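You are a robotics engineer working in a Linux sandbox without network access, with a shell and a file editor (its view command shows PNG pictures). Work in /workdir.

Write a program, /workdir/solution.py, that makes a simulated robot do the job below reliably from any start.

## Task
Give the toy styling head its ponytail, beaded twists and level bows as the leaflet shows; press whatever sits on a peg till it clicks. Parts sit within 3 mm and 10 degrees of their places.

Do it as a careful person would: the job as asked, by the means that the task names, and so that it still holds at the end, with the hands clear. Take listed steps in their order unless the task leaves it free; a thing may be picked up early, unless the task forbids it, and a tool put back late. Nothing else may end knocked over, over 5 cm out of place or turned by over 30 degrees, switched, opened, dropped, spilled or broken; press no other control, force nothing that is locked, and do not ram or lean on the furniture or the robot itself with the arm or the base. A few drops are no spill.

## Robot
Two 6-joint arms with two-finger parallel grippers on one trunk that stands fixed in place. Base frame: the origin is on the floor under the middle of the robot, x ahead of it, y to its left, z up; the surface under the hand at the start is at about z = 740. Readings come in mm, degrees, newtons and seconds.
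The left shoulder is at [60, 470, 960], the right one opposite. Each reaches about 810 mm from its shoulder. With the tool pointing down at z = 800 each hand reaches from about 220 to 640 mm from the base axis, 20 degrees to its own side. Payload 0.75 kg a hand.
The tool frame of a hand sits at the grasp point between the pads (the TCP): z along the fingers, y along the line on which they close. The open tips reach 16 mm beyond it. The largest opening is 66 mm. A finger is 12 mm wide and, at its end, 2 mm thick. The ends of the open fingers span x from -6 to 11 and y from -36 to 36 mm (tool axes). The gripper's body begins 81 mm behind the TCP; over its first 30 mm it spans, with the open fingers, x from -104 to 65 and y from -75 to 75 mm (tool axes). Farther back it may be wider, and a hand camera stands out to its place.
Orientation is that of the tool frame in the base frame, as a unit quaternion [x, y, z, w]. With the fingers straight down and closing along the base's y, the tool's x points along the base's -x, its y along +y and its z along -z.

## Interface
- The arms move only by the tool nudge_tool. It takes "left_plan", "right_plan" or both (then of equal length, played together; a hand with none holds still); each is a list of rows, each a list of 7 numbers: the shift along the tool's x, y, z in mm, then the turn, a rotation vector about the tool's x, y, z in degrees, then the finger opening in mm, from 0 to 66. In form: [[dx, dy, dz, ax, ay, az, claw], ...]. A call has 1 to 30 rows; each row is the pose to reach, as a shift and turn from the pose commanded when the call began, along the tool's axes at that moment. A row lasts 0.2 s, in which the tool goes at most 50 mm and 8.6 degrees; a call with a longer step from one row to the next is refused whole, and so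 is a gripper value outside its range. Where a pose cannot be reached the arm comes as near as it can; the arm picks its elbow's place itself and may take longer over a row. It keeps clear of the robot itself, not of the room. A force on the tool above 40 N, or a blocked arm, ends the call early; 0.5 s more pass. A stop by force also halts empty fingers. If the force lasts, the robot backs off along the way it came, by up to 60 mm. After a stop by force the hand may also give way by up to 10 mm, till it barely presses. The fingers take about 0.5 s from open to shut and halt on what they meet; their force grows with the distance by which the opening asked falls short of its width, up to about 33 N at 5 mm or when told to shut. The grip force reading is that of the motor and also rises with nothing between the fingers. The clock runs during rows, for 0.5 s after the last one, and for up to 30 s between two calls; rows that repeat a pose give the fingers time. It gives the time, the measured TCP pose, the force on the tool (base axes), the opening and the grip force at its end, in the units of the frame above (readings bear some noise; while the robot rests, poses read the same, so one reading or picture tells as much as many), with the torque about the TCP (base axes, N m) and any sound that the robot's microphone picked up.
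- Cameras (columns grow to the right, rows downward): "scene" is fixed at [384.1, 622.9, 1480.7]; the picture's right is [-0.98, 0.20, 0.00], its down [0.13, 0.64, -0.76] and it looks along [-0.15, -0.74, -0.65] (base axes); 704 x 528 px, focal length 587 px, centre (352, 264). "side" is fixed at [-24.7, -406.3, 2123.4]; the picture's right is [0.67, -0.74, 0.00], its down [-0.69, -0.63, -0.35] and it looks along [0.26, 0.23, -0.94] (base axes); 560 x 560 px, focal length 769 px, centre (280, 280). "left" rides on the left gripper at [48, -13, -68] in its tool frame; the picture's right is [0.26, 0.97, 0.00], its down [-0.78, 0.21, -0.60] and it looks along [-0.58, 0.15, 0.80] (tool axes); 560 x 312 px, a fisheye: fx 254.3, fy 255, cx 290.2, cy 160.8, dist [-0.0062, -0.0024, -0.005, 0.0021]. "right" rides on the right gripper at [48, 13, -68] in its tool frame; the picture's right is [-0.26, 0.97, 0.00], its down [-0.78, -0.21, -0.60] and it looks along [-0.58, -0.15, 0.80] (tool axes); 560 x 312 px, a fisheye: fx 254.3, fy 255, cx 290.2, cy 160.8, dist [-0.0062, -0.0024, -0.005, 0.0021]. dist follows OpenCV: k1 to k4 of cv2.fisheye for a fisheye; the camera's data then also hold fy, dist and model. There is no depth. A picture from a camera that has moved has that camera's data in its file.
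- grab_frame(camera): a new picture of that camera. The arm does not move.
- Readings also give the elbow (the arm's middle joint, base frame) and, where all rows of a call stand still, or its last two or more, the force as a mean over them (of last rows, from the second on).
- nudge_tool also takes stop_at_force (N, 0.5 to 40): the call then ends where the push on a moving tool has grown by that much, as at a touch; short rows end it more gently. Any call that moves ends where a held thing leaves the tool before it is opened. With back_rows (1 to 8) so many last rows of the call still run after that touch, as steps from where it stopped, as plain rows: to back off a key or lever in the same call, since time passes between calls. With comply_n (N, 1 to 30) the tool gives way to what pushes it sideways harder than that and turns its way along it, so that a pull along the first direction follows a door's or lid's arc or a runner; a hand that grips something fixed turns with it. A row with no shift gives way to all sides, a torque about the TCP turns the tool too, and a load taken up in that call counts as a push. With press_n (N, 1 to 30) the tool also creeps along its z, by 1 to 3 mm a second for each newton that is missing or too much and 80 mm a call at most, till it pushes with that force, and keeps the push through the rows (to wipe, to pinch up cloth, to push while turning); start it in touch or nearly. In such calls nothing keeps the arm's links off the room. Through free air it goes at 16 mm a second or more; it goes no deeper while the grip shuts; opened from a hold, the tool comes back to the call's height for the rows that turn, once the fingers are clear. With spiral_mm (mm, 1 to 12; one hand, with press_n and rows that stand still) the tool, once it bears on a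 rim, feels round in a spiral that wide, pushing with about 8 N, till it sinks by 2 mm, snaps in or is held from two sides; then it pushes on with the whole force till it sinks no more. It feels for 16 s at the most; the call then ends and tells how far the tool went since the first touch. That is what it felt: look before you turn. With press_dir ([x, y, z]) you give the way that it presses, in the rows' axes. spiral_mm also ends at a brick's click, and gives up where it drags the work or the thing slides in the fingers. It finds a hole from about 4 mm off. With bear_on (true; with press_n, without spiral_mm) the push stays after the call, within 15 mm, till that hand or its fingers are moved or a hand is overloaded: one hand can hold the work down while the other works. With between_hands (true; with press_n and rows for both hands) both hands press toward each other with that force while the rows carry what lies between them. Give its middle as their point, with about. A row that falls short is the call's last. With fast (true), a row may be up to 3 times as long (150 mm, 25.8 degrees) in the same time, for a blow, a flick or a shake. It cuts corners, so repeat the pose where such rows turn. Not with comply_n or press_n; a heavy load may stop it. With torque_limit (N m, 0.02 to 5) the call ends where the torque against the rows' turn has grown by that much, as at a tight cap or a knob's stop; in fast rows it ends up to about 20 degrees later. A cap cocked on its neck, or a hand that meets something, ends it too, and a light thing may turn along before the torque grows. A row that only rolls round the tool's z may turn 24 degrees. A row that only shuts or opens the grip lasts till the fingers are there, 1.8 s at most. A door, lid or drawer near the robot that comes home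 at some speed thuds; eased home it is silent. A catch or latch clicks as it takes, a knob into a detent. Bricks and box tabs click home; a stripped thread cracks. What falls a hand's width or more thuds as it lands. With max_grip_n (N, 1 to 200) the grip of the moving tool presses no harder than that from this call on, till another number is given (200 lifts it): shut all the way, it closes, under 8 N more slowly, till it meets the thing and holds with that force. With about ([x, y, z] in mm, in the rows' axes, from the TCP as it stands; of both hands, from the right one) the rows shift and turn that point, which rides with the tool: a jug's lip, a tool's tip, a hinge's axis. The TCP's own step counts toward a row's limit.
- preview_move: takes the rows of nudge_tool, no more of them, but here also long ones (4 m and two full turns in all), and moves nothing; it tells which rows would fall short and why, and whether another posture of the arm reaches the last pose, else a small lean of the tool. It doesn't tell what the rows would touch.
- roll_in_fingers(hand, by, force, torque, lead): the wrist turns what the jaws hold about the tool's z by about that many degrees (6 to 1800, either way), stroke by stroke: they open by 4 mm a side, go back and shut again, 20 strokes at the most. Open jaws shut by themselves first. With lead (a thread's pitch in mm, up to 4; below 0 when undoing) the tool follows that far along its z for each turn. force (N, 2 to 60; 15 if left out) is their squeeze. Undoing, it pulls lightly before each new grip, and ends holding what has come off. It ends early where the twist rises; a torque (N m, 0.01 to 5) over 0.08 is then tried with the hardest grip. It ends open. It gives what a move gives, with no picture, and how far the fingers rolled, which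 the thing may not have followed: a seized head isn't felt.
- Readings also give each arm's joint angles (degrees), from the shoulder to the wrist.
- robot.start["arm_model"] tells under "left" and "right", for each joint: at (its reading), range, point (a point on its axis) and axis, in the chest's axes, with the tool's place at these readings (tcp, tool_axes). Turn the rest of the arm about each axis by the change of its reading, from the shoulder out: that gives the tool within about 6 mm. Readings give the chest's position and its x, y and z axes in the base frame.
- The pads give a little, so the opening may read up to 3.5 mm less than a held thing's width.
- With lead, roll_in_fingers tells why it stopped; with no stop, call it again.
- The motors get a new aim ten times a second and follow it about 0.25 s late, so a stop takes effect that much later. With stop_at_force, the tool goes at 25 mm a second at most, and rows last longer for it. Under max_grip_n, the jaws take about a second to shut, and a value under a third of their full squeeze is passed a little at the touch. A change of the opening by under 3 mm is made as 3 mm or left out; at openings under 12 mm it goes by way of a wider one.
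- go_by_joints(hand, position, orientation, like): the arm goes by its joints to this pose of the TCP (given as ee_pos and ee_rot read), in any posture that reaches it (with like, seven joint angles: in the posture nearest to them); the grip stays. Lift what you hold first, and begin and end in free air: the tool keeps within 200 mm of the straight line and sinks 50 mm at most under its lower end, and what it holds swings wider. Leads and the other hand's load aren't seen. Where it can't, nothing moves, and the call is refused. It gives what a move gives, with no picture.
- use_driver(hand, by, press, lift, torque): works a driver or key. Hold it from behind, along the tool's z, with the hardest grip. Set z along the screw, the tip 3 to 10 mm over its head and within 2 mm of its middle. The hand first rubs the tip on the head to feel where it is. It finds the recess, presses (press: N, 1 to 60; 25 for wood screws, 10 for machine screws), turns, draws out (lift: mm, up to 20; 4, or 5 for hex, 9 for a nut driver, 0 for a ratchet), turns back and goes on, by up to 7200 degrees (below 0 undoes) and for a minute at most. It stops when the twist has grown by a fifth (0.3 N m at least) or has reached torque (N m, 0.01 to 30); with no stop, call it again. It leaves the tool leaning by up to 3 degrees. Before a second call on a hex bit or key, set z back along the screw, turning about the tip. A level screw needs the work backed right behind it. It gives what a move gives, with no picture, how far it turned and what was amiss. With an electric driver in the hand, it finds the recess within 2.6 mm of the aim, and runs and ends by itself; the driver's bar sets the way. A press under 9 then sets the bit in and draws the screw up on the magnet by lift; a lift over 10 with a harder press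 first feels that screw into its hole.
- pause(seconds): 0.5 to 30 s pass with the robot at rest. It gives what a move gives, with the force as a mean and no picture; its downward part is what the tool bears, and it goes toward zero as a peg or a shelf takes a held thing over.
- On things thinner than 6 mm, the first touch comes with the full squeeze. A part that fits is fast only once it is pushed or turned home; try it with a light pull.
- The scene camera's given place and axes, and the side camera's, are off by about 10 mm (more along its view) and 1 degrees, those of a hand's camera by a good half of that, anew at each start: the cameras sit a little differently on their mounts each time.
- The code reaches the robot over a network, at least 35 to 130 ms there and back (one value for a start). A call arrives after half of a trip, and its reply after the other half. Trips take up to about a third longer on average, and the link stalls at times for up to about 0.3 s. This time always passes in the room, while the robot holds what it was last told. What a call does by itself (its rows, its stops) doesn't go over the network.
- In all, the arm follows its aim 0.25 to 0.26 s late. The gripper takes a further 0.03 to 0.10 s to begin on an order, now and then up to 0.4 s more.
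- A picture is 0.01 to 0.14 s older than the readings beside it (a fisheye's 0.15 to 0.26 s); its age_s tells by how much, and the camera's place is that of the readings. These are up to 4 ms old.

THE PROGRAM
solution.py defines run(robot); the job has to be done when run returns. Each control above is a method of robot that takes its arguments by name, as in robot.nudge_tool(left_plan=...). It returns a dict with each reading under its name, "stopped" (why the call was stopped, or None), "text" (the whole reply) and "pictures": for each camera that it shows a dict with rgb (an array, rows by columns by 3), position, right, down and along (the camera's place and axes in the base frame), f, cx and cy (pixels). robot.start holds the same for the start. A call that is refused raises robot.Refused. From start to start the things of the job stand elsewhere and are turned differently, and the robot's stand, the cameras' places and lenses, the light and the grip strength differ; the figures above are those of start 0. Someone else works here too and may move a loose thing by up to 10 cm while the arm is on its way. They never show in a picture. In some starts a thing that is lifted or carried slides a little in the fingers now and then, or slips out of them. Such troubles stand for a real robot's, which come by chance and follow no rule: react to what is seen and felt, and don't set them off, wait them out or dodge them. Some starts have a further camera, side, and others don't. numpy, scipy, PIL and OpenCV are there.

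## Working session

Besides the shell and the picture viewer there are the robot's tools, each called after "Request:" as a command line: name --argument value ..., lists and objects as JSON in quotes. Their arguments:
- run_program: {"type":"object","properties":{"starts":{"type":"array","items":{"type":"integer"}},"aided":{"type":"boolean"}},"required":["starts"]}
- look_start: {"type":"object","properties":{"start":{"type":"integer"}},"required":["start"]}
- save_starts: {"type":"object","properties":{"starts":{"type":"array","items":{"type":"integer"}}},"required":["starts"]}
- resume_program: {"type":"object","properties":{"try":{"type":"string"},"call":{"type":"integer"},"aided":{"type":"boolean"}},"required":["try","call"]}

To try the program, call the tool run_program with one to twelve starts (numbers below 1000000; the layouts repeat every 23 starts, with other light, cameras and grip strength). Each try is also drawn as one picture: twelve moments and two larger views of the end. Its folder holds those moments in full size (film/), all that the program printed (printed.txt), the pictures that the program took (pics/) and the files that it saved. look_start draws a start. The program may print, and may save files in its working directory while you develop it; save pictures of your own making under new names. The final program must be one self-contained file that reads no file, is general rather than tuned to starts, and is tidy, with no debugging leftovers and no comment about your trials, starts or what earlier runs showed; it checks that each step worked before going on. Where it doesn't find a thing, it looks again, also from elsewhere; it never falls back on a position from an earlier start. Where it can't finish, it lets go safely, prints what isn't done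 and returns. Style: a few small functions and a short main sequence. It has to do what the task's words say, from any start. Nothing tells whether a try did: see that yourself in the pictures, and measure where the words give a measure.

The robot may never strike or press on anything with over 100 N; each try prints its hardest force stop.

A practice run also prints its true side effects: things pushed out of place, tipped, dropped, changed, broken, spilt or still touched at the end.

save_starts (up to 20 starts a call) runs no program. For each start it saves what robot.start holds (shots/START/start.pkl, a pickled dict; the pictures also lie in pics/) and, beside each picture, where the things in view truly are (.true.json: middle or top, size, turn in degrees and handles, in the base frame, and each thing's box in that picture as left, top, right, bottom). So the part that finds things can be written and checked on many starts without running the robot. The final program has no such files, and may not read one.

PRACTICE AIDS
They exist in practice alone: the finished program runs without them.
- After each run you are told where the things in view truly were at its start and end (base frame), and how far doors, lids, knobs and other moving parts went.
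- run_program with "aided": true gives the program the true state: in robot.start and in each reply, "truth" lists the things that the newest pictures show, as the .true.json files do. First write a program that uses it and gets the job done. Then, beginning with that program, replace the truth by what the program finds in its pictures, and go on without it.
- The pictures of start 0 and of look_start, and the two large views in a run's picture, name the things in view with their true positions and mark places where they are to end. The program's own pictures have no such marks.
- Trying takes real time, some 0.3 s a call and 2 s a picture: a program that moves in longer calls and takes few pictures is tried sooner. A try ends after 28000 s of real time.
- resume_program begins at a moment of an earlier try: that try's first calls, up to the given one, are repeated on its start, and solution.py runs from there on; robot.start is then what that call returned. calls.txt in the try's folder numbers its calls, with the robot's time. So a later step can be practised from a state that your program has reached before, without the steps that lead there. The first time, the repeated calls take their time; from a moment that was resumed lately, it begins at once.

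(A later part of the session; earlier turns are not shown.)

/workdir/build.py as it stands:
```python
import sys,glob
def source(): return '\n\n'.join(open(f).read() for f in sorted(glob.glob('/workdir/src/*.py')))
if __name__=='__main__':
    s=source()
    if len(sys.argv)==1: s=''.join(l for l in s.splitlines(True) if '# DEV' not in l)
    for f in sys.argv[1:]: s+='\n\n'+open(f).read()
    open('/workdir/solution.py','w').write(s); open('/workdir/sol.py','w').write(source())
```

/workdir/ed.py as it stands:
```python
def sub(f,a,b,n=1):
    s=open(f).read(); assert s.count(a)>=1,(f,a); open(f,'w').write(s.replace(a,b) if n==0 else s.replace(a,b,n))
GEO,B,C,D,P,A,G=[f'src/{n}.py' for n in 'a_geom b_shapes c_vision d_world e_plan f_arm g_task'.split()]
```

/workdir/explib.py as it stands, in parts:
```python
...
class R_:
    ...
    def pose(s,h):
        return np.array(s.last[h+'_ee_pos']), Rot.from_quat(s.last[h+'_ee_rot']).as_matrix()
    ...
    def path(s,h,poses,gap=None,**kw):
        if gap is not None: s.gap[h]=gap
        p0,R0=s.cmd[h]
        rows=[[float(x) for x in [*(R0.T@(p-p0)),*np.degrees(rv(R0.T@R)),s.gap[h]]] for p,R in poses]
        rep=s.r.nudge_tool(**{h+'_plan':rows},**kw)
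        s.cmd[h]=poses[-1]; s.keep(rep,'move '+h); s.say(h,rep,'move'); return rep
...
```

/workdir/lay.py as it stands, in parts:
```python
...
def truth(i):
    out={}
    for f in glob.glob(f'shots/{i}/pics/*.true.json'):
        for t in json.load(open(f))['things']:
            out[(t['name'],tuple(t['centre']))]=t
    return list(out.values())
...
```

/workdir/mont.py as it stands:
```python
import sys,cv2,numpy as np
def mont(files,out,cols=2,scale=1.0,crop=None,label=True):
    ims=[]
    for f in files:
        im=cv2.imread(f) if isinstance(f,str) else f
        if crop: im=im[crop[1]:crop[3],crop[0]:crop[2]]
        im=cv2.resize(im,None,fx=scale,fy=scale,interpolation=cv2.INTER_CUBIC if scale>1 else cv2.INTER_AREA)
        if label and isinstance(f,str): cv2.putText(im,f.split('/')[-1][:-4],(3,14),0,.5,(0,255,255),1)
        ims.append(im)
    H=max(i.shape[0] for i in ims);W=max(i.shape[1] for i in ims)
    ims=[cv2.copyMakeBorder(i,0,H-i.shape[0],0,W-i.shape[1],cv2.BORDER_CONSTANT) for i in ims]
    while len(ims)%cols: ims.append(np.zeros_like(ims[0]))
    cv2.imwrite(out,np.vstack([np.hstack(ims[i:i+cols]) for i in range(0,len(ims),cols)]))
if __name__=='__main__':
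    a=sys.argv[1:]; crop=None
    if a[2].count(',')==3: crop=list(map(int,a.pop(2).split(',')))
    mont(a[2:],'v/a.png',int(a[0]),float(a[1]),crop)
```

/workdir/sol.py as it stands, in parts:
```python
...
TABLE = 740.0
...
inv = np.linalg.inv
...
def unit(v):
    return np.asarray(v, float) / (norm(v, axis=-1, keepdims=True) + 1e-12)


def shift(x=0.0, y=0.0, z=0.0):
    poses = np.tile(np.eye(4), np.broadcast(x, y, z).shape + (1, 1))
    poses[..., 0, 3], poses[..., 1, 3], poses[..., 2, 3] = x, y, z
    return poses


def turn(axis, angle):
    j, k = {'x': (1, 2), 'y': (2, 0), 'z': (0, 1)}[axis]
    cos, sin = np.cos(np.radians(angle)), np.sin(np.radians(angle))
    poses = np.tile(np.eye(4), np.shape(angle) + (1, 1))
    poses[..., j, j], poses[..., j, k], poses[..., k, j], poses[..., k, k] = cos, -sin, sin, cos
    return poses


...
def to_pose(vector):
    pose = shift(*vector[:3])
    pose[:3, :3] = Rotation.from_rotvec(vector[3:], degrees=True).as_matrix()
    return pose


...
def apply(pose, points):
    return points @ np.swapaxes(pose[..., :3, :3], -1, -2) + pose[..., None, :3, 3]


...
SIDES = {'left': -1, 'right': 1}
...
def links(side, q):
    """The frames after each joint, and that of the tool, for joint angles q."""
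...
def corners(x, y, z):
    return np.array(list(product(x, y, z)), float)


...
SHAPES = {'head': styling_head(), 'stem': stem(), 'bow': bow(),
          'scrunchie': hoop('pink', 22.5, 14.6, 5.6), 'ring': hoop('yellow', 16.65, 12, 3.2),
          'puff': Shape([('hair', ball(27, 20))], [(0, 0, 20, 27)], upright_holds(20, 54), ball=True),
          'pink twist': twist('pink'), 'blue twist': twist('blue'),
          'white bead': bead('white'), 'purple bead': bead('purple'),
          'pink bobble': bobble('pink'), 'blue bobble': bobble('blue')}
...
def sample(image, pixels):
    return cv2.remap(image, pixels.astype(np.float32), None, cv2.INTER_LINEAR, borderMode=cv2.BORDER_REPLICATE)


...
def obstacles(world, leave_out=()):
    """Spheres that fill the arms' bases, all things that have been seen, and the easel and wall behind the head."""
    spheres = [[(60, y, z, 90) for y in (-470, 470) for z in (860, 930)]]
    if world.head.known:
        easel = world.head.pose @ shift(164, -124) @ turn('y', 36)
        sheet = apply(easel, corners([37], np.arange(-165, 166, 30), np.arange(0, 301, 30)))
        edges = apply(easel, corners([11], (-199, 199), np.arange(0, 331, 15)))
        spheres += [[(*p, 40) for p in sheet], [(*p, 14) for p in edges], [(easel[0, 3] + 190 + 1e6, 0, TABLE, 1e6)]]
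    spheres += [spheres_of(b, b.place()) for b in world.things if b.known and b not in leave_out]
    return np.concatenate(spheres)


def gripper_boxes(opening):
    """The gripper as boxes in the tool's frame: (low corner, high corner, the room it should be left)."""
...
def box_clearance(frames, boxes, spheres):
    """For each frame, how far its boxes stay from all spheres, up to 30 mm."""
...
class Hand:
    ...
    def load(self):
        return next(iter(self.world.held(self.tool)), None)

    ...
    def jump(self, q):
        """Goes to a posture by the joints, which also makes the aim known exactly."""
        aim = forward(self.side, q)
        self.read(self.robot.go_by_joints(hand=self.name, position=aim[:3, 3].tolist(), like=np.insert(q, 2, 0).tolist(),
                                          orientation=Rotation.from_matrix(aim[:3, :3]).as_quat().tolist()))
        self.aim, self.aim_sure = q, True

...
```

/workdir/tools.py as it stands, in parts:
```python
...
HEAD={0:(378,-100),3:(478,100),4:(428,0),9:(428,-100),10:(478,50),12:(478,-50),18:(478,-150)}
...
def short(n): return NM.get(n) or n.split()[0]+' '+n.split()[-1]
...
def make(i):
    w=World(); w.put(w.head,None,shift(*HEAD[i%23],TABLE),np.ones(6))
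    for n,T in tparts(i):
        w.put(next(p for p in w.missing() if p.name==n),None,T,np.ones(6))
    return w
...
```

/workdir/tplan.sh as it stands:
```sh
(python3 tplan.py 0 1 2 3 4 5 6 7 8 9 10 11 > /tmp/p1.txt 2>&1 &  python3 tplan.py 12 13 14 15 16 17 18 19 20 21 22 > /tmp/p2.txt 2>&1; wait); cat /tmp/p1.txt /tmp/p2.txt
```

```bash
cd /workdir && cat lay.py; python3 - <<'E'
from tools import *
for i in range(23):
    T=truth(i)
    l=[t for t in T if 'leaflet' in t['name']]
    h=HEAD[i]
    print(i,h,[(round(t['centre'][0]-h[0]),round(t['centre'][1]-h[1]),t['centre'][2],t['yaw'],t['size']) for t in l], [t['name'] for t in T if short(t['name']) not in SHAPES])
E
```

```text
import json,glob,numpy as np
def truth(i):
    out={}
    for f in glob.glob(f'shots/{i}/pics/*.true.json'):
        for t in json.load(open(f))['things']:
            out[(t['name'],tuple(t['centre']))]=t
    return list(out.values())
if __name__=='__main__':
    for i in range(26):
        T=truth(i)
        print(i,len(T),' '.join(f"{''.join(w[:2] for w in t['name'].split())}({t['centre'][0]:.0f},{t['centre'][1]:.0f},{t['centre'][2]:.0f}|{t['yaw']:.0f},{t['tilt']})" for t in sorted(T,key=lambda t:t['name'])))
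0 (378, -100) [] []
1 (428, -150) [] []
2 (428, -150) [] []
3 (478, 100) [] []
4 (428, 0) [] []
5 (478, -100) [] []
6 (378, -100) [] []
7 (428, -50) [] []
8 (428, -50) [] []
9 (428, -100) [] []
10 (478, 50) [] []
11 (428, -150) [] []
12 (478, -50) [] []
13 (478, -100) [] []
14 (428, -150) [(253, -135, 873.0, -90.0, [420.0, 193.0, 265.0])] ['leaflet']
15 (378, -100) [(259, -126, 873.0, -90.0, [420.0, 193.0, 265.0])] ['leaflet']
16 (428, 50) [] ['grooved mirror post', 'floral chest drawer']
17 (428, -50) [(238, -122, 873.0, -93.0, [420.0, 193.0, 265.0])] ['leaflet']
18 (478, -150) [(259, -126, 873.0, -90.0, [420.0, 193.0, 265.0])] ['leaflet']
19 (428, -150) [] []
20 (428, -50) [] ['floral chest drawer', 'grooved mirror post']
21 (428, 50) [] []
22 (428, -150) [(240, -109, 873.0, -93.0, [420.0, 193.0, 265.0])] ['leaflet']
```

```bash
cd /workdir && cat mont.py; python3 - <<'E'
from tools import *
import json
ims=[]
for i in (17,22,18,14,3,10):
    f=f'shots/{i}/pics/000_scene.png'; im=cv2.imread(f); c=json.load(open(f.replace('.png','.json')))
    w=make(i); easel=w.head.pose@shift(164,-124)@turn('y',36)
    def pr(p):
        d=p-np.array(c['position']); return np.c_[d@c['right'],d@c['down']]/(d@c['along'])[:,None]*c['f']+[c['cx'],c['cy']]
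    for P,col in ((apply(easel,np.array([[0,-210,0],[0,210,0],[0,210,330],[0,-210,330]])),(0,0,255)),):
        cv2.polylines(im,[pr(P).round().astype(np.int32)],True,col,1)
    hp=pr(np.array([[*HEAD[i],TABLE+163]]))[0]; cv2.circle(im,tuple(map(int,hp)),3,(0,255,255),-1)
    cv2.putText(im,str(i),(3,14),0,.5,(0,255,255),1); ims.append(im)
mont(ims,'v/a.png',3,.8)
E
```

```text
import sys,cv2,numpy as np
def mont(files,out,cols=2,scale=1.0,crop=None,label=True):
    ims=[]
    for f in files:
        im=cv2.imread(f) if isinstance(f,str) else f
        if crop: im=im[crop[1]:crop[3],crop[0]:crop[2]]
        im=cv2.resize(im,None,fx=scale,fy=scale,interpolation=cv2.INTER_CUBIC if scale>1 else cv2.INTER_AREA)
        if label and isinstance(f,str): cv2.putText(im,f.split('/')[-1][:-4],(3,14),0,.5,(0,255,255),1)
        ims.append(im)
    H=max(i.shape[0] for i in ims);W=max(i.shape[1] for i in ims)
    ims=[cv2.copyMakeBorder(i,0,H-i.shape[0],0,W-i.shape[1],cv2.BORDER_CONSTANT) for i in ims]
    while len(ims)%cols: ims.append(np.zeros_like(ims[0]))
    cv2.imwrite(out,np.vstack([np.hstack(ims[i:i+cols]) for i in range(0,len(ims),cols)]))
if __name__=='__main__':
    a=sys.argv[1:]; crop=None
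    if a[2].count(',')==3: crop=list(map(int,a.pop(2).split(',')))
    mont(a[2:],'v/a.png',int(a[0]),float(a[1]),crop)
```

View /workdir/v/a.png

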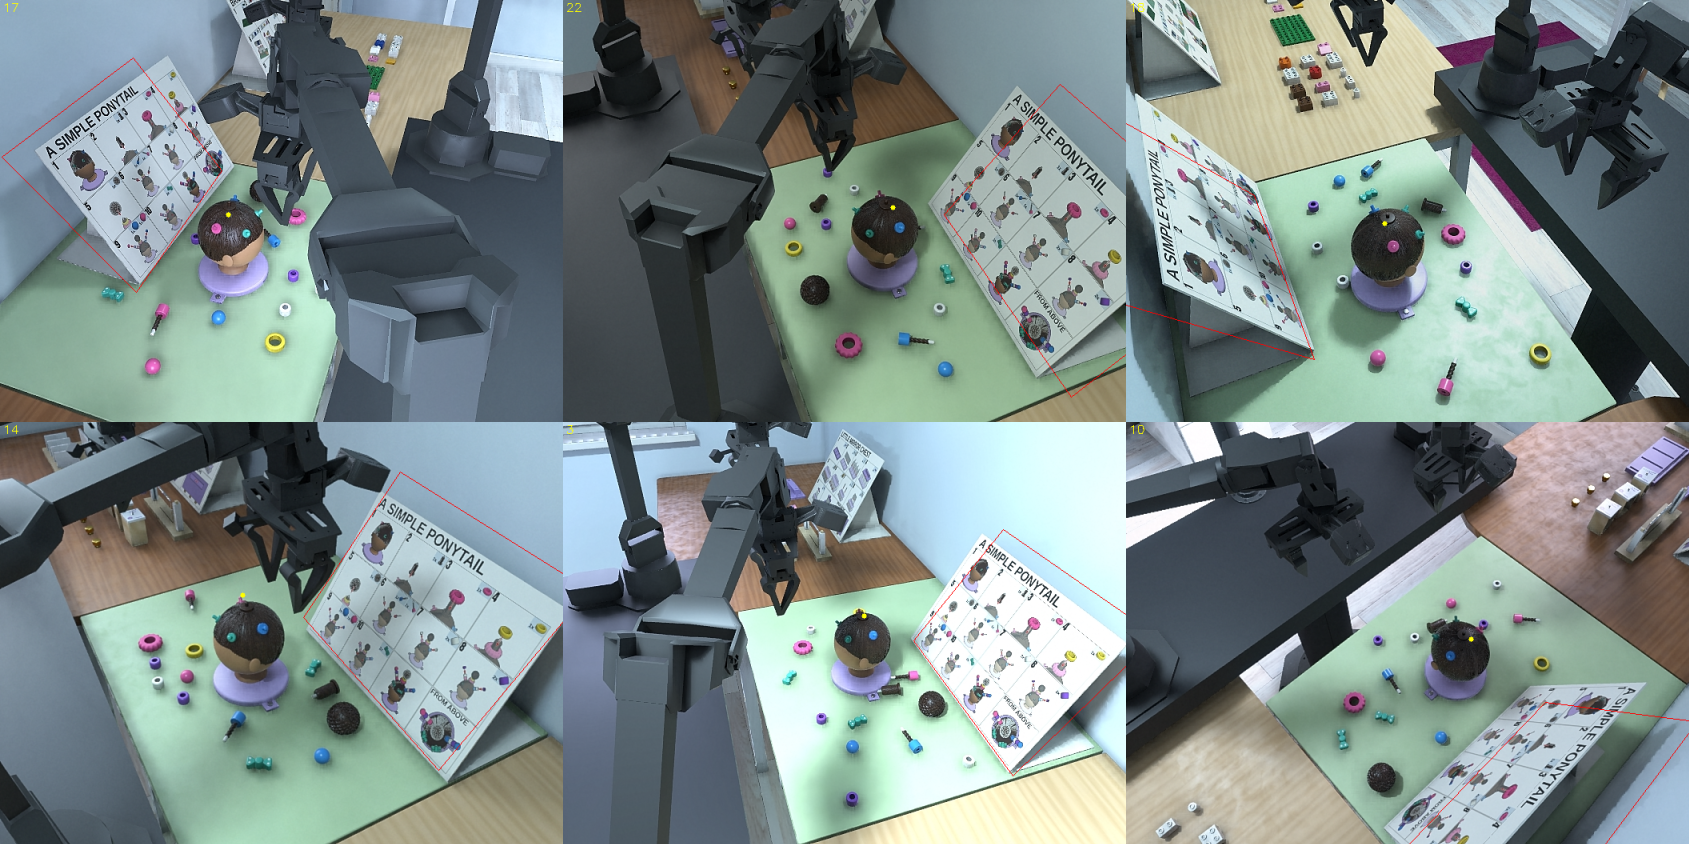

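```bash
cd /workdir && cat > t27.py <<'E'
from tools import *
import json
from scipy.optimize import least_squares
# fit the sheet in the scene pictures; the camera is corrected by the true boxes of the parts
def cam(i,name):
    f=f'shots/{i}/pics/000_{name}.png'; c=json.load(open(f.replace('.png','.json'))); T=json.load(open(f.replace('.png','.true.json')))['things']
    C=np.eye(4); C[:3,:3]=np.c_[c['right'],c['down'],c['along']]; C[:3,3]=c['position']
    P=np.array([t['centre'] for t in T if short(t['name']) in SHAPES]); k=[k for k in T[0] if 'box' in k][0]
    U=np.array([[(t[k][0]+t[k][2])/2,(t[k][1]+t[k][3])/2] for t in T if short(t['name']) in SHAPES])
    def pr(p,v): d=apply(inv(C@to_pose(v)),p); return d[:,:2]/d[:,2:]*c['f']+[c['cx'],c['cy']]
    v=least_squares(lambda v:np.r_[(pr(P,v)-U).ravel(),v[:3]/10,v[3:]],np.zeros(6),loss='soft_l1').x
    return cv2.imread(f),(lambda p:pr(p,v))
def quad(i,p,L=297):
    return apply(shift(*HEAD[i],TABLE)@shift(p[0],p[1])@turn('z',p[2])@turn('y',p[3]),np.array([[0,-210,0],[0,210,0],[0,210,L],[0,-210,L]]))
def score(g,pr,Q):
    U=pr(Q); s=0; c=U.mean(0)
    for a,b in zip(U,np.roll(U,-1,0)):
        t=np.linspace(.03,.97,60)[:,None]; q=a+(b-a)*t; n=unit((b-a)[::-1]*[1,-1]); n*=np.sign(n@(a-c))
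        ok=((q>3)&(q<np.array(g.shape[::-1])-4)).all(1)
        s+=(np.clip(sample(g,(q-1.5*n)[None])-sample(g,(q+1.5*n)[None]),-10,25)[0]*ok).sum()
    return s
from scipy.optimize import differential_evolution
ims=[]
for i in map(int,sys.argv[1:]):
    V=[cam(i,n) for n in ('scene','side') if os.path.exists(f'shots/{i}/pics/000_{n}.png')]
    G=[cv2.GaussianBlur(im.astype(np.float32).min(2)*2-im.astype(np.float32).max(2),(0,0),1) for im,_ in V]
    r=differential_evolution(lambda p:-sum(score(g,pr,quad(i,p)) for g,(im,pr) in zip(G,V)),[(120,200),(-170,-80),(-8,8),(18,34)],seed=1,popsize=15,maxiter=50,tol=1e-3,polish=False)
    print(i,r.x.round(1),round(-r.fun),len(V),flush=True)
    im,pr=V[0]; cv2.polylines(im,[pr(quad(i,r.x)).round().astype(np.int32)],True,(0,0,255),1); cv2.putText(im,str(i),(3,24),0,1,(0,255,255),2); ims.append(im)
mont(ims,f'v/b{sys.argv[1]}.png',4,.55)
E
(python3 t27.py 0 1 2 3 4 5 6 7 8 9 10 11 > /tmp/a1 & python3 t27.py 12 13 14 15 16 17 18 19 20 21 22 > /tmp/a2; wait); cat /tmp/a1 /tmp/a2
```

```text
Traceback (most recent call last):
  File "/workdir/t27.py", line 25, in <module>
    V=[cam(i,n) for n in ('scene','side') if os.path.exists(f'shots/{i}/pics/000_{n}.png')]
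       ~~~^^^^^
  File "/workdir/t27.py", line 9, in cam
    U=np.array([[(t[k][0]+t[k][2])/2,(t[k][1]+t[k][3])/2] for t in T if short(t['name']) in SHAPES])
                  ~^^^
KeyError: 'box'
Traceback (most recent call last):
  File "/workdir/t27.py", line 25, in <module>
    V=[cam(i,n) for n in ('scene','side') if os.path.exists(f'shots/{i}/pics/000_{n}.png')]
       ~~~^^^^^
  File "/workdir/t27.py", line 9, in cam
    U=np.array([[(t[k][0]+t[k][2])/2,(t[k][1]+t[k][3])/2] for t in T if short(t['name']) in SHAPES])
                  ~^^^
KeyError: 'box'
```

```bash
cd /workdir && sed -i "s/k=\[k for k in T\[0\] if 'box' in k\]\[0\]/k='box'; T=[t for t in T if k in t]/" t27.py && (python3 t27.py 0 1 2 3 4 5 6 7 8 9 10 11 > /tmp/a1 & python3 t27.py 12 13 14 15 16 17 18 19 20 21 22 > /tmp/a2; wait); cat /tmp/a1 /tmp/a2
```

```text
Traceback (most recent call last):
  File "/workdir/t27.py", line 25, in <module>
    V=[cam(i,n) for n in ('scene','side') if os.path.exists(f'shots/{i}/pics/000_{n}.png')]
       ~~~^^^^^
  File "/workdir/t27.py", line 11, in cam
    v=least_squares(lambda v:np.r_[(pr(P,v)-U).ravel(),v[:3]/10,v[3:]],np.zeros(6),loss='soft_l1').x
      ~~~~~~~~~~~~~^^^^^^^^^^^^^^^^^^^^^^^^^^^^^^^^^^^^^^^^^^^^^^^^^^^^^^^^^^^^^^^^^^^^^^^^^^^^^^^
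  File "/workdir/t27.py", line 11, in <lambda>
    v=least_squares(lambda v:np.r_[(pr(P,v)-U).ravel(),v[:3]/10,v[3:]],np.zeros(6),loss='soft_l1').x
                                    ~~~~~~~^~
ValueError: operands could not be broadcast together with shapes (14,2) (13,2) 
Traceback (most recent call last):
  File "/workdir/t27.py", line 25, in <module>
    V=[cam(i,n) for n in ('scene','side') if os.path.exists(f'shots/{i}/pics/000_{n}.png')]
       ~~~^^^^^
  File "/workdir/t27.py", line 11, in cam
    v=least_squares(lambda v:np.r_[(pr(P,v)-U).ravel(),v[:3]/10,v[3:]],np.zeros(6),loss='soft_l1').x
      ~~~~~~~~~~~~~^^^^^^^^^^^^^^^^^^^^^^^^^^^^^^^^^^^^^^^^^^^^^^^^^^^^^^^^^^^^^^^^^^^^^^^^^^^^^^^
  File "/workdir/t27.py", line 11, in <lambda>
    v=least_squares(lambda v:np.r_[(pr(P,v)-U).ravel(),v[:3]/10,v[3:]],np.zeros(6),loss='soft_l1').x
                                    ~~~~~~~^~
ValueError: operands could not be broadcast together with shapes (14,2) (13,2) 
```

```bash
cd /workdir && sed -i "s/^    P=np.array(\[t\['centre'\]/    T=[t for t in T if 'box' in t]; P=np.array([t['centre']/" t27.py && (python3 t27.py 0 1 2 3 4 5 6 7 8 9 10 11 > /tmp/a1 2>&1 & python3 t27.py 12 13 14 15 16 17 18 19 20 21 22 > /tmp/a2 2>&1; wait); tail -n 12 /tmp/a1 /tmp/a2
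```

```text
==> /tmp/a1 <==
0 [ 161.8 -136.4    0.3   32.2] 8292 2
1 [ 160.7 -123.8   -0.4   28.9] 6339 2
2 [ 164.2 -122.1    0.5   28.6] 8541 2
3 [ 161.  -124.7   -0.3   28.5] 7640 2
4 [ 164.1 -123.6    0.1   28.4] 8484 2
5 [ 162.2 -125.6   -0.1   28.5] 9147 2
6 [ 173.6 -118.1    0.1   24.5] 5703 2
7 [ 163.6 -127.7   -0.1   31.8] 9370 2
8 [ 161.9 -124.7   -0.1   29. ] 8665 2
9 [ 162.9 -120.8    0.5   30.3] 8939 2
10 [ 131.4 -116.6   -1.3   28.7] 7203 2
11 [ 165.4 -124.    -0.1   27.4] 6752 2

==> /tmp/a2 <==
12 [ 162.9 -118.8    0.2   32. ] 8047 2
13 [ 146.7 -123.4   -0.3   28.2] 7475 2
14 [ 157.1 -135.2   -0.1   28.5] 7250 2
15 [ 163.1 -124.9    0.1   28.1] 7610 2
16 [ 162.7 -123.1    0.2   28.4] 7858 2
17 [ 141.4 -116.8   -2.2   28.6] 7673 2
18 [ 162.8 -136.7   -0.3   30.2] 6893 2
19 [ 177.8 -142.3    0.3   29.2] 4440 2
20 [ 161.7 -124.     0.4   29.1] 6534 2
21 [ 156.7 -121.6    1.4   28.5] 6045 2
22 [ 143.8 -104.5   -2.8   28.4] 7354 2
```

```bash
cd /workdir && python3 -c "
from mont import *
mont(['v/b0.png','v/b12.png'],'v/a.png',1,.85,label=False)"
```

```text
(no output)
```

View /workdir/v/a.png

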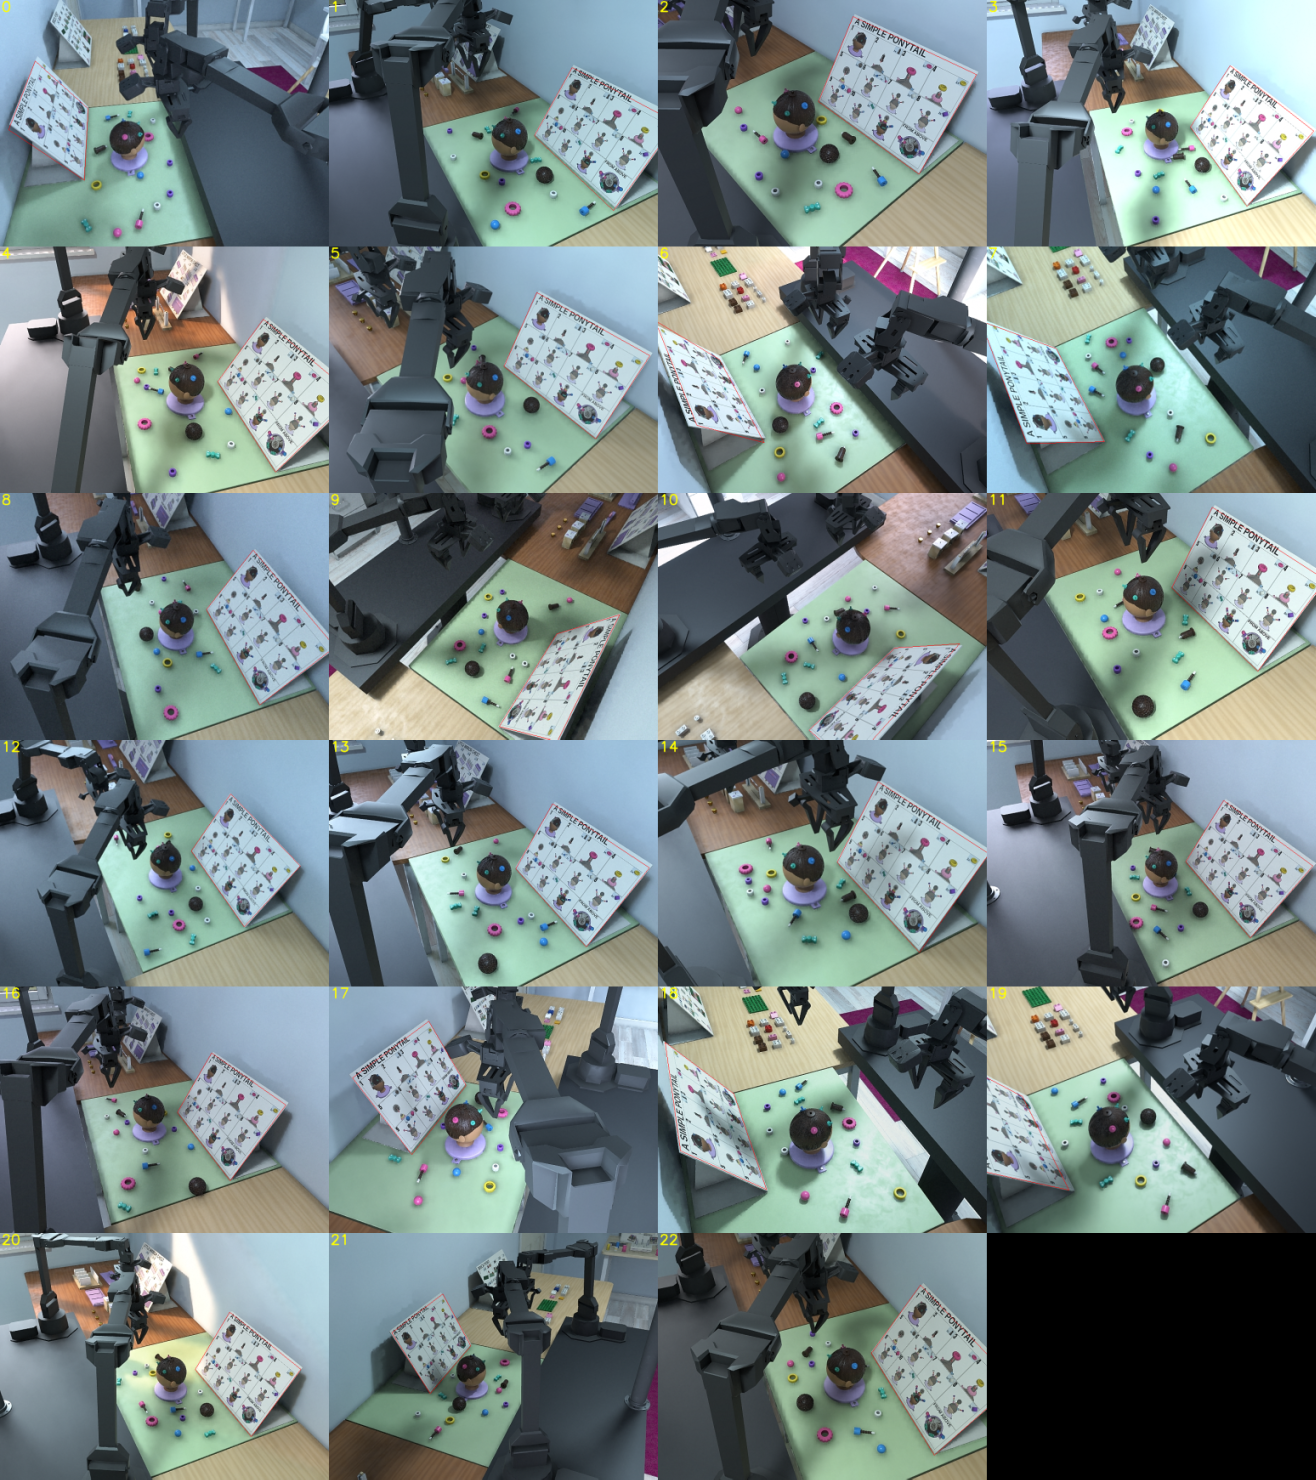

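```bash
cd /workdir && cat tplan.py; cat >> tools.py <<'E'
EASEL={i:(162.5,-124,0) for i in range(23)}; EASEL.update({0:(160.5,-136,0),10:(131.4,-116.6,-1.3),13:(146.7,-123.4,-.3),14:(156.5,-135,0),17:(141.4,-117,-2.6),21:(156.7,-121.6,1.4),22:(143.8,-104.5,-2.8)})
def true_easel(i): x,y,a=EASEL[i%23]; return shift(*HEAD[i%23],TABLE)@shift(x,y)@turn('z',a)@turn('y',28.5)
E
cat > t28.py <<'E'
from tools import *
for d in sorted(glob.glob('runs/01[789]_start*')):
    no=int(d.split('start')[1]); log=pickle.load(open(d+'/log.pkl','rb')); E=true_easel(no)
    S=np.c_[apply(E,corners([0],np.arange(-210,211,5),np.arange(0,298,5))),np.zeros(85*60)]
    best=(99,)
    for n,(name,kw,rep) in enumerate(log):
        for h,side in SIDES.items():
            if h+'_ee_pos' not in rep: continue
            q=np.delete(rep[h+'_joint angles'],2); F=links(side,q)
            if F[-1][0,3]<E[0,3]-200: continue
            c=box_clearance(F[-1][None],[(a,b,0) for a,b,_ in gripper_boxes(rep[h+'_finger_gap'])],S)[0]
            if c<best[0]: best=(round(c,1),n,h,F[-1][:3,3].round())
    print(d,no%23,best)
E
python3 t28.py
```

```text
from tools import *
for i in map(int,sys.argv[1:]):
    w=make(i); out=[]; t0=time.time()
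    for step in STEPS:
        carrier=next(b for b in w.things if b.name==step.onto); s=step.part[:2]+step.part.split()[-1][:2]+':'; tot=0
        for k in range(3):
            plans=[(plan_carry(w,p,carrier,step),p) for p in w.parts if p.name==step.part and p.parent is None]
            (c,spot),part=min(plans,key=lambda x:x[0][0].cost); tot=max(tot,c.cost)
            tilt=round(np.degrees(np.arccos(-c.tool[2,2]))*np.sign(c.tool[2,0])); skew=round(np.degrees(np.arcsin(c.tool[2,1])))
            if c.cost==np.inf:
                a=min(v.cost for v in takes(part.shape,part.pose,obstacles(w,[part]),True).values()); b=min(seat_costs(w,part,carrier,step).values())
                w0=make(i); a0=min(v.cost for v in takes(part.shape,part.pose,obstacles(w0,w0.parts),True).values())
                s+=f'INF(early {a0:.1f} pick {a:.1f} seat {b:.1f} at {(part.pose[:2,3]-w.head.pose[:2,3]).round()} ax {part.pose[:2,2 if part.shape.lies else 1].round(1)})'; break
            s+=f'{c.hand[0]}{tilt}'+(f's{skew}' if skew else '')+('' if c.hold.firm else 'R')+f'/{c.cost:.1f}'
            if spot is None: break
            part.pose=spot; s+='>>'
        part.parent,part.pose=carrier,step.seat
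        if tot>4 or '>' in s: out.append(s)
    print(i,HEAD[i],' '.join(out),f'{time.time()-t0:.0f}s',flush=True)
runs/017_start0 0 (np.float64(0.0), 24, 'right', array([ 490., -161.,  782.]))
runs/017_start2 2 (np.float64(5.9), 89, 'right', array([ 528., -151.,  755.]))
runs/017_start21 21 (np.float64(12.0), 283, 'right', array([533.,   6., 753.]))
runs/017_start4 4 (np.float64(0.0), 196, 'right', array([558., -92., 764.]))
runs/018_start1 1 (np.float64(11.6), 168, 'right', array([ 525., -448.,  803.]))
runs/018_start4 4 (np.float64(5.1), 378, 'right', array([559., -99., 762.]))
runs/018_start5 5 (np.float64(19.5), 131, 'right', array([ 570., -228.,  758.]))
runs/018_start6 6 (np.float64(0.0), 186, 'right', array([ 426., -205.,  892.]))
runs/018_start7 7 (np.float64(1.4), 227, 'right', array([ 477., -153.,  890.]))
runs/018_start8 8 (np.float64(14.6), 615, 'right', array([ 515., -230.,  757.]))
runs/019_start26 3 (np.float64(30.0), 27, 'left', array([550., 259., 922.]))
runs/019_start32 9 (np.float64(1.5), 252, 'right', array([ 552., -208.,  756.]))
runs/019_start33 10 (np.float64(5.3), 155, 'right', array([ 540., -229.,  759.]))
runs/019_start34 11 (np.float64(10.7), 428, 'right', array([ 536., -223.,  759.]))
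runs/019_start35 12 (np.float64(30.0), 8, 'left', array([441., 302., 990.]))
runs/019_start36 13 (np.float64(18.5), 279, 'right', array([ 550., -288.,  796.]))
runs/019_start37 14 (np.float64(0.0), 513, 'right', array([ 557., -201.,  799.]))
runs/019_start38 15 (np.float64(0.0), 189, 'right', array([ 467., -217.,  901.]))
runs/019_start39 16 (np.float64(7.2), 120, 'right', array([ 530., -228.,  766.]))
runs/019_start40 17 (np.float64(0.0), 300, 'right', array([ 528., -108.,  752.]))
runs/019_start41 18 (np.float64(30.0), 20, 'right', array([ 442., -306., 1002.]))
runs/019_start45 22 (np.float64(0.0), 142, 'right', array([ 543., -137.,  792.]))
```

```bash
cd /workdir && python3 - <<'E'
from ed import *
sub(P,"""    if world.head.known:
        easel = world.head.pose @ shift(164, -124) @ turn('y', 36)
        sheet = apply(easel, corners([37], np.arange(-165, 166, 30), np.arange(0, 301, 30)))
        edges = apply(easel, corners([11], (-199, 199), np.arange(0, 331, 15)))
        spheres += [[(*p, 40) for p in sheet], [(*p, 14) for p in edges], [(easel[0, 3] + 190 + 1e6, 0, TABLE, 1e6)]]
""","""    if world.head.known:
        easel = world.easel() @ turn('y', 28.5)
        sheet = apply(easel, corners([37], np.arange(-180, 181, 30), np.arange(0, 271, 30)))
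        edges = apply(easel, np.r_[corners([11], (-210, 210), np.arange(0, 291, 15)), corners([11], np.arange(-195, 196, 15), [288])])
        spheres += [[(*p, 40) for p in sheet], [(*p, 14) for p in edges], [(easel[0, 3] + 190 + 1e6, 0, TABLE, 1e6)]]
""")
sub('tplan.py',"w=make(i); out","w=make(i); w.easel=lambda:true_easel(i)@turn('y',-28.5); out")
sub('tplan.py',"w0=make(i);","w0=make(i); w0.easel=w.easel;")
E
bash tplan.sh
```

```text
0 (378, -100) stst:r-104s15/5.8>>l50/0.7 bltw:r50s-5/4.3 bobo:l0/6.1>>r36/2.2 9s
1 (428, -150) bobo:r-38R/12.1>>r36/1.4 12s
2 (428, -150) riri:r-28s-3/7.6 whbe:r10/3.8>>l28/0.7 bobo:l36/7.1>>r36/1.5 11s
3 (478, 100) stst:r-90s85R/8.7>>l75/0.6 pitw:r90s90R/11.4>>l50/1.8 bobo:l0/4.5 12s
4 (428, 0) bltw:r61s15/5.7 6s
5 (478, -100) stst:l-90s90R/6.7>>r75/0.6 pitw:l-120s38R/13.2>>l50/1.8 14s
6 (378, -100) whbe:r-14/3.4>>l20/0.3 bobo:r28R/15.2>>r0/4.2 16s
7 (428, -50) pitw:r75/5.3 bltw:r90/6.4>>r60/2.1 7s
8 (428, -50) whbe:l36/5.1>>r10/0.9 5s
9 (428, -100) whbe:r20/3.7>>l20/0.5 7s
10 (478, 50) bobo:r0/4.7>>l28/1.4 9s
11 (428, -150) pitw:r52s-15/6.7 bobo:r0/9.1 8s
12 (478, -50) stst:l-120/4.8>>l90/1.3 whbe:r0/3.6>>l28/0.5 blbo:r-51s-14R/12.3>>r28/0.3 bobo:r0/4.8>>l28/1.5 9s
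13 (478, -100) riri:l0/4.5>>r28/1.2 bobo:r36/4.6 5s
14 (428, -150) bltw:r50s5/4.4 bobo:INF(early inf pick inf seat 0.5 at [111. -33.] ax [-0.8 -0.6]) 4s
15 (378, -100) riri:r-14/4.3 blbo:l-51s-14R/17.7>>r20/0.6 bobo:l-50/7.5>>l20/1.2 bobo:r-28/12.4 24s
16 (428, 50) pube:r36s5/7.6 7s
17 (428, -50) bobo:r0/5.1>>l20/1.7 bobo:l-38R/19.1>>r0/3.9 18s
18 (478, -150) whbe:r-14/4.3>>l20/1.1 whbe:r36s-3/9.0 8s
19 (428, -150) whbe:r20/4.1>>l28/0.8 bobo:l-50/9.2>>r28/2.1 14s
20 (428, -50) pitw:r75/5.6 bltw:r52s-15/6.1 6s
21 (428, 50)  5s
22 (428, -150) pitw:l-110s57R/20.9>>r60/1.3 bobo:r28R/9.5>>r36/1.3 21s
```

```bash
cd /workdir && cat t25.py; tail -12 runs/019_start37/notes.txt | cut -c1-300; python3 - <<'E'
from tools import *
log=pickle.load(open('runs/019_start37/log.pkl','rb'))
for n in range(505,520):
    name,kw,rep=log[n]
    if 'right_ee_pos' in rep: print(n,name,rep['right_ee_pos'],rep['right_contact_force'],rep['right_finger_gap'])
E
```

```text
from tools import *
from scipy.optimize import minimize
lay,name=int(sys.argv[1]),sys.argv[2].replace('_',' ')
w=make(lay); k=[s.part for s in STEPS].index(name)
for st in STEPS[:k]:
    p=next(p for p in w.parts if p.name==st.part and p.parent is None); p.parent=next(b for b in w.things if b.name==st.onto); p.pose=st.seat
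rng=np.random.default_rng(0)
for part in [p for p in w.parts if p.name==name and p.parent is None]:
  sp=obstacles(w,[part]); print(name,(part.pose[:3,3]-w.head.pose[:3,3]).round(),part.pose[:3,2].round(2))
  for n,hold in enumerate(part.shape.holds):
    for hand,side in SIDES.items():
        N=60000; spin=rng.uniform(0,360,N) if part.shape.round else rng.choice([0,180],N); tilt=rng.uniform(-150,150,N) if not hold.tilts else np.full(N,90.); skew=rng.uniform(-hold.skew,hold.skew,N)
        T=part.pose@turn('z',spin)[:,None]@grasp(hold,tilt[:,None],skew[:,None],PAD); r=hold.opening/2+2
        cl=apply(T,corners((-2.5,8),(-r,r),[16]))[...,2].min(-1)>TABLE+1.5; ok=np.nonzero(cl.any(-1)&(T[:,0,2,2]<-.4))[0]; pad=cl[ok].argmax(-1); T=T[ok,pad]
        q=inverse(side,backed_off(T)); st=strain(q).max(-1); f=np.isfinite(st)
        if not f.any(): print(' ',n,hand,'unreachable'); continue
        room,h=clearance(side,q[f],gripper_boxes(hold.opening),sp); room,h=room.min(-1),h.min(-1); room[h<-1]=-99; b=room.argmax(); i=ok[f][b]
        print(' ',n,hand,f'room {room[b]:.1f} tilt {tilt[i]:.0f} skew {skew[i]:.0f} pad {pad[f][b]} strain {st[f][b]:.1f} z',T[f][b][:3,2].round(2),'y',T[f][b][:3,1].round(2),q[f][b][0].round())
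bow right 1.5 tilt 0  # 478
   at [ 0.2 -0.2  0.2] fit 0.93 gap -0.2 held 0.94 [0.3 0.  0.6] [ 1. -1.  0.]
   fit 0.92 0.96 lined -0.4,0.5,10.5 (-2.0,1.6,9.9 X-2.1,1.8,9.9 (-1.6,0.9,9.7 X-1.4,0.9,9.9 (-0.5,-1.6,10.1 X-0.4,-1.3,10.1 down 0.8,0.7,3.3 15N(14) 0.8,0.7,1.9 tool [ 0.7 -0.2 -1.6]
   left 0.95 0.91 [-0.1  0.   0.1 -0.1  0.1  0.7]
bow right 15.2 tilt -28 relay # 512
   at [-0.9  0.  -0.4] fit 0.51 gap -0.2 held 0.54 [0.4 0.1 0.2] [0. 1. 0.]
   left 0.86 1.00 [-0.4  0.2  0.  -0.  -0.  -0.7]
bow right 2.0 tilt 28  # 533
   at [-0.1 -0.2 -0.8] fit 1.00 gap -0.2 held 1.00 [-0.  -0.2  1. ] [ 0. -1.  0.]
   route -1.4
   fit 0.99 0.69 lined 0.5,-0.1,11.4 down -0.5,-0.1,2.6 tool [ 1.1  0.1 -2.5]
   left 0.97 1.00 [-0.2  0.   0.2 -0.  -0.1 -0.1]
505 nudge_tool [378.1, -116.0, 889.4] [-0.8, 0.9, 4.1] 37.8
506 nudge_tool [378.5, -116.1, 889.0] [-1.4, 3.0, 5.2] 37.8
507 nudge_tool [378.9, -116.7, 888.4] [-7.4, -0.6, 6.3] 37.8
508 nudge_tool [379.4, -116.8, 888.2] [-7.6, 7.9, 9.0] 37.8
509 nudge_tool [379.2, -117.2, 888.0] [-4.0, -10.1, -2.4] 37.8
510 nudge_tool [379.3, -117.2, 888.0] [-0.1, -5.6, -1.0] 49.9
511 nudge_tool [350.1, -94.3, 912.0] [-4.5, -12.9, 1.5] 49.9
513 nudge_tool [556.9, -201.3, 799.8] [3.1, 0.5, 2.5] 49.9
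514 nudge_tool [556.0, -201.3, 798.2] [5.1, 1.6, 4.2] 49.9
516 nudge_tool [550.6, -193.8, 785.5] [19.5, 6.6, -2.6] 49.9
517 nudge_tool [547.9, -194.4, 779.6] [-1.4, -0.8, 3.3] 49.9
519 nudge_tool [540.4, -185.6, 762.0] [4.4, 2.2, 3.6] 49.9
```

```bash
cd /workdir && sed -i "s/^w=make(lay); /w=make(lay); w.easel=lambda:true_easel(lay)@turn('y',-28.5); /" t25.py && python3 t25.py 14 bow; python3 t25.py 22 pink_twist;  python3 t25.py 17 bow
```

```text
bow [111. -33.   0.] [0. 0. 1.]
  0 left unreachable
  0 right room -3.9 tilt -15 skew 0 pad 6 strain 0.9 z [-0.16  0.21 -0.97] y [-0.8 -0.6  0. ] [  26.   59.   53.   16.   72. -107.]
  1 left unreachable
  1 right room -4.0 tilt -13 skew -9 pad 13 strain 3.6 z [-0.25  0.12 -0.96] y [ 0.12 -0.98 -0.15] [  26.   65.   40.   13.   85. -164.]
  2 left unreachable
  2 right room -2.2 tilt -6 skew -8 pad 12 strain 2.5 z [-0.16  0.05 -0.99] y [ 0.6  -0.79 -0.13] [ 28.  63.  43.   7.  81. 170.]
  3 left unreachable
  3 right room -3.0 tilt -54 skew 8 pad 13 strain 0.7 z [ 0.24  0.78 -0.58] y [-0.91  0.39  0.14] [  16.   49.   94.   90.   43. -121.]
bow [ -73. -183.    0.] [0. 0. 1.]
  0 left unreachable
  0 right room 30.0 tilt 33 skew 0 pad 7 strain 1.6 z [ 0.29  0.45 -0.84] y [ 0.84 -0.54  0.  ] [ 10.  22. 145. 112.  25.  24.]
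  1 left unreachable
  1 right room 30.0 tilt -23 skew 5 pad 11 strain 0.2 z [-0.24  0.31 -0.92] y [-0.89 -0.45  0.08] [  12.   28.  120.   29.   47. -127.]
  2 left unreachable
  2 right room 30.0 tilt 37 skew 6 pad 12 strain 0.1 z [-0.46  0.4  -0.79] y [0.54 0.83 0.11] [  7.  37. 109.  31.  64.  17.]
  3 left unreachable
  3 right room 30.0 tilt 10 skew 0 pad 6 strain 0.0 z [-0.18  0.02 -0.98] y [0.05 1.   0.01] [ 22.  27. 118.   7.  45.  19.]
pink twist [57. 59. 10.] [ 0.97 -0.26  0.  ]
  0 left room -27.5 tilt 116 skew -14 pad 12 strain 5.1 z [ 0.3  -0.52 -0.8 ] y [-0.47 -0.81  0.35] [  51.   69.   39.   10.   36. -160.]
  0 right room -17.1 tilt 63 skew -9 pad 11 strain 4.1 z [-0.36  0.37 -0.86] y [-0.4  -0.89 -0.22] [  30.   67.   39.   31.   83. -135.]
  1 left room 3.8 tilt -123 skew 49 pad 13 strain 3.4 z [ 0.15 -0.81 -0.57] y [ 0.88  0.37 -0.29] [ 44.  68.  51.  69.  30. -67.]
  1 right room -11.8 tilt -145 skew 45 pad 11 strain 4.5 z [ 0.47 -0.49 -0.74] y [0.85 0.46 0.24] [ 55.  68.  42. -42.  82. 133.]
  2 left room -4.0 tilt -126 skew 32 pad 13 strain 5.5 z [ 0.32 -0.73 -0.6 ] y [ 0.71  0.61 -0.36] [ 47.  69.  46.  50.  21. -33.]
  2 right room -6.6 tilt 62 skew -30 pad 11 strain 1.2 z [-0.26  0.57 -0.78] y [-0.7  -0.67 -0.25] [  26.   63.   51.   42.   71. -128.]
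  3 left unreachable
  3 right room -5.9 tilt 69 skew -28 pad 6 strain 3.7 z [-0.22  0.4  -0.89] y [-0.67 -0.72 -0.15] [  29.   67.   39.   28.   76. -117.]
  4 left unreachable
  4 right room -32.0 tilt 90 skew 7 pad 0 strain 0.8 z [ 0.01  0.04 -1.  ] y [ 0.99 -0.14  0.01] [ 40.  57.  54.   1.  68. 138.]
bow [184. 132.   0.] [0. 0. 1.]
  0 left unreachable
  0 right unreachable
  1 left room 2.0 tilt 40 skew 8 pad 12 strain 2.2 z [ 0.48 -0.43 -0.76] y [-0.52 -0.84  0.14] [ 33.  57.  65.  18.  18. 169.]
  1 right unreachable
  2 left room -2.8 tilt -54 skew -8 pad 13 strain 1.1 z [ 0.81 -0.11 -0.58] y [ 0.03  0.99 -0.14] [ 43.  60.  67. -83.  29. 115.]
  2 right unreachable
  3 left unreachable
  3 right unreachable
bow [-129. -129.    0.] [0. 0. 1.]
  0 left unreachable
  0 right room 30.0 tilt -11 skew 0 pad 6 strain 0.3 z [-0.18 -0.07 -0.98] y [ 0.37 -0.93  0.  ] [  48.   33.  106.    6.   52. -158.]
  1 left room 12.3 tilt -30 skew 8 pad 13 strain 5.1 z [ 0.05 -0.51 -0.86] y [ 0.98 -0.14  0.14] [ 67.  69.  37.  12.  45. -39.]
  1 right room 30.0 tilt 15 skew -8 pad 12 strain 0.5 z [-0.09  0.27 -0.96] y [ 0.98 -0.14 -0.13] [ 42.  26. 121.  31.  30. 115.]
  2 left room 22.2 tilt -31 skew -3 pad 11 strain 4.2 z [ 0.15 -0.49 -0.86] y [ 0.93  0.37 -0.05] [69. 68. 39.  3. 43.  1.]
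  2 right room 30.0 tilt 11 skew -8 pad 12 strain 0.1 z [-0.2   0.12 -0.97] y [ 0.92  0.37 -0.14] [ 43.  30. 112.  19.  44.  98.]
  3 left room 20.2 tilt -31 skew -8 pad 13 strain 5.1 z [ 0.33 -0.41 -0.85] y [ 0.61  0.78 -0.14] [ 73.  69.  37. -16.  45.  46.]
  3 right room 30.0 tilt -49 skew 5 pad 11 strain 0.4 z [-0.63  0.42 -0.65] y [-0.61 -0.79  0.08] [  29.   44.  101.   46.   70. -141.]
```

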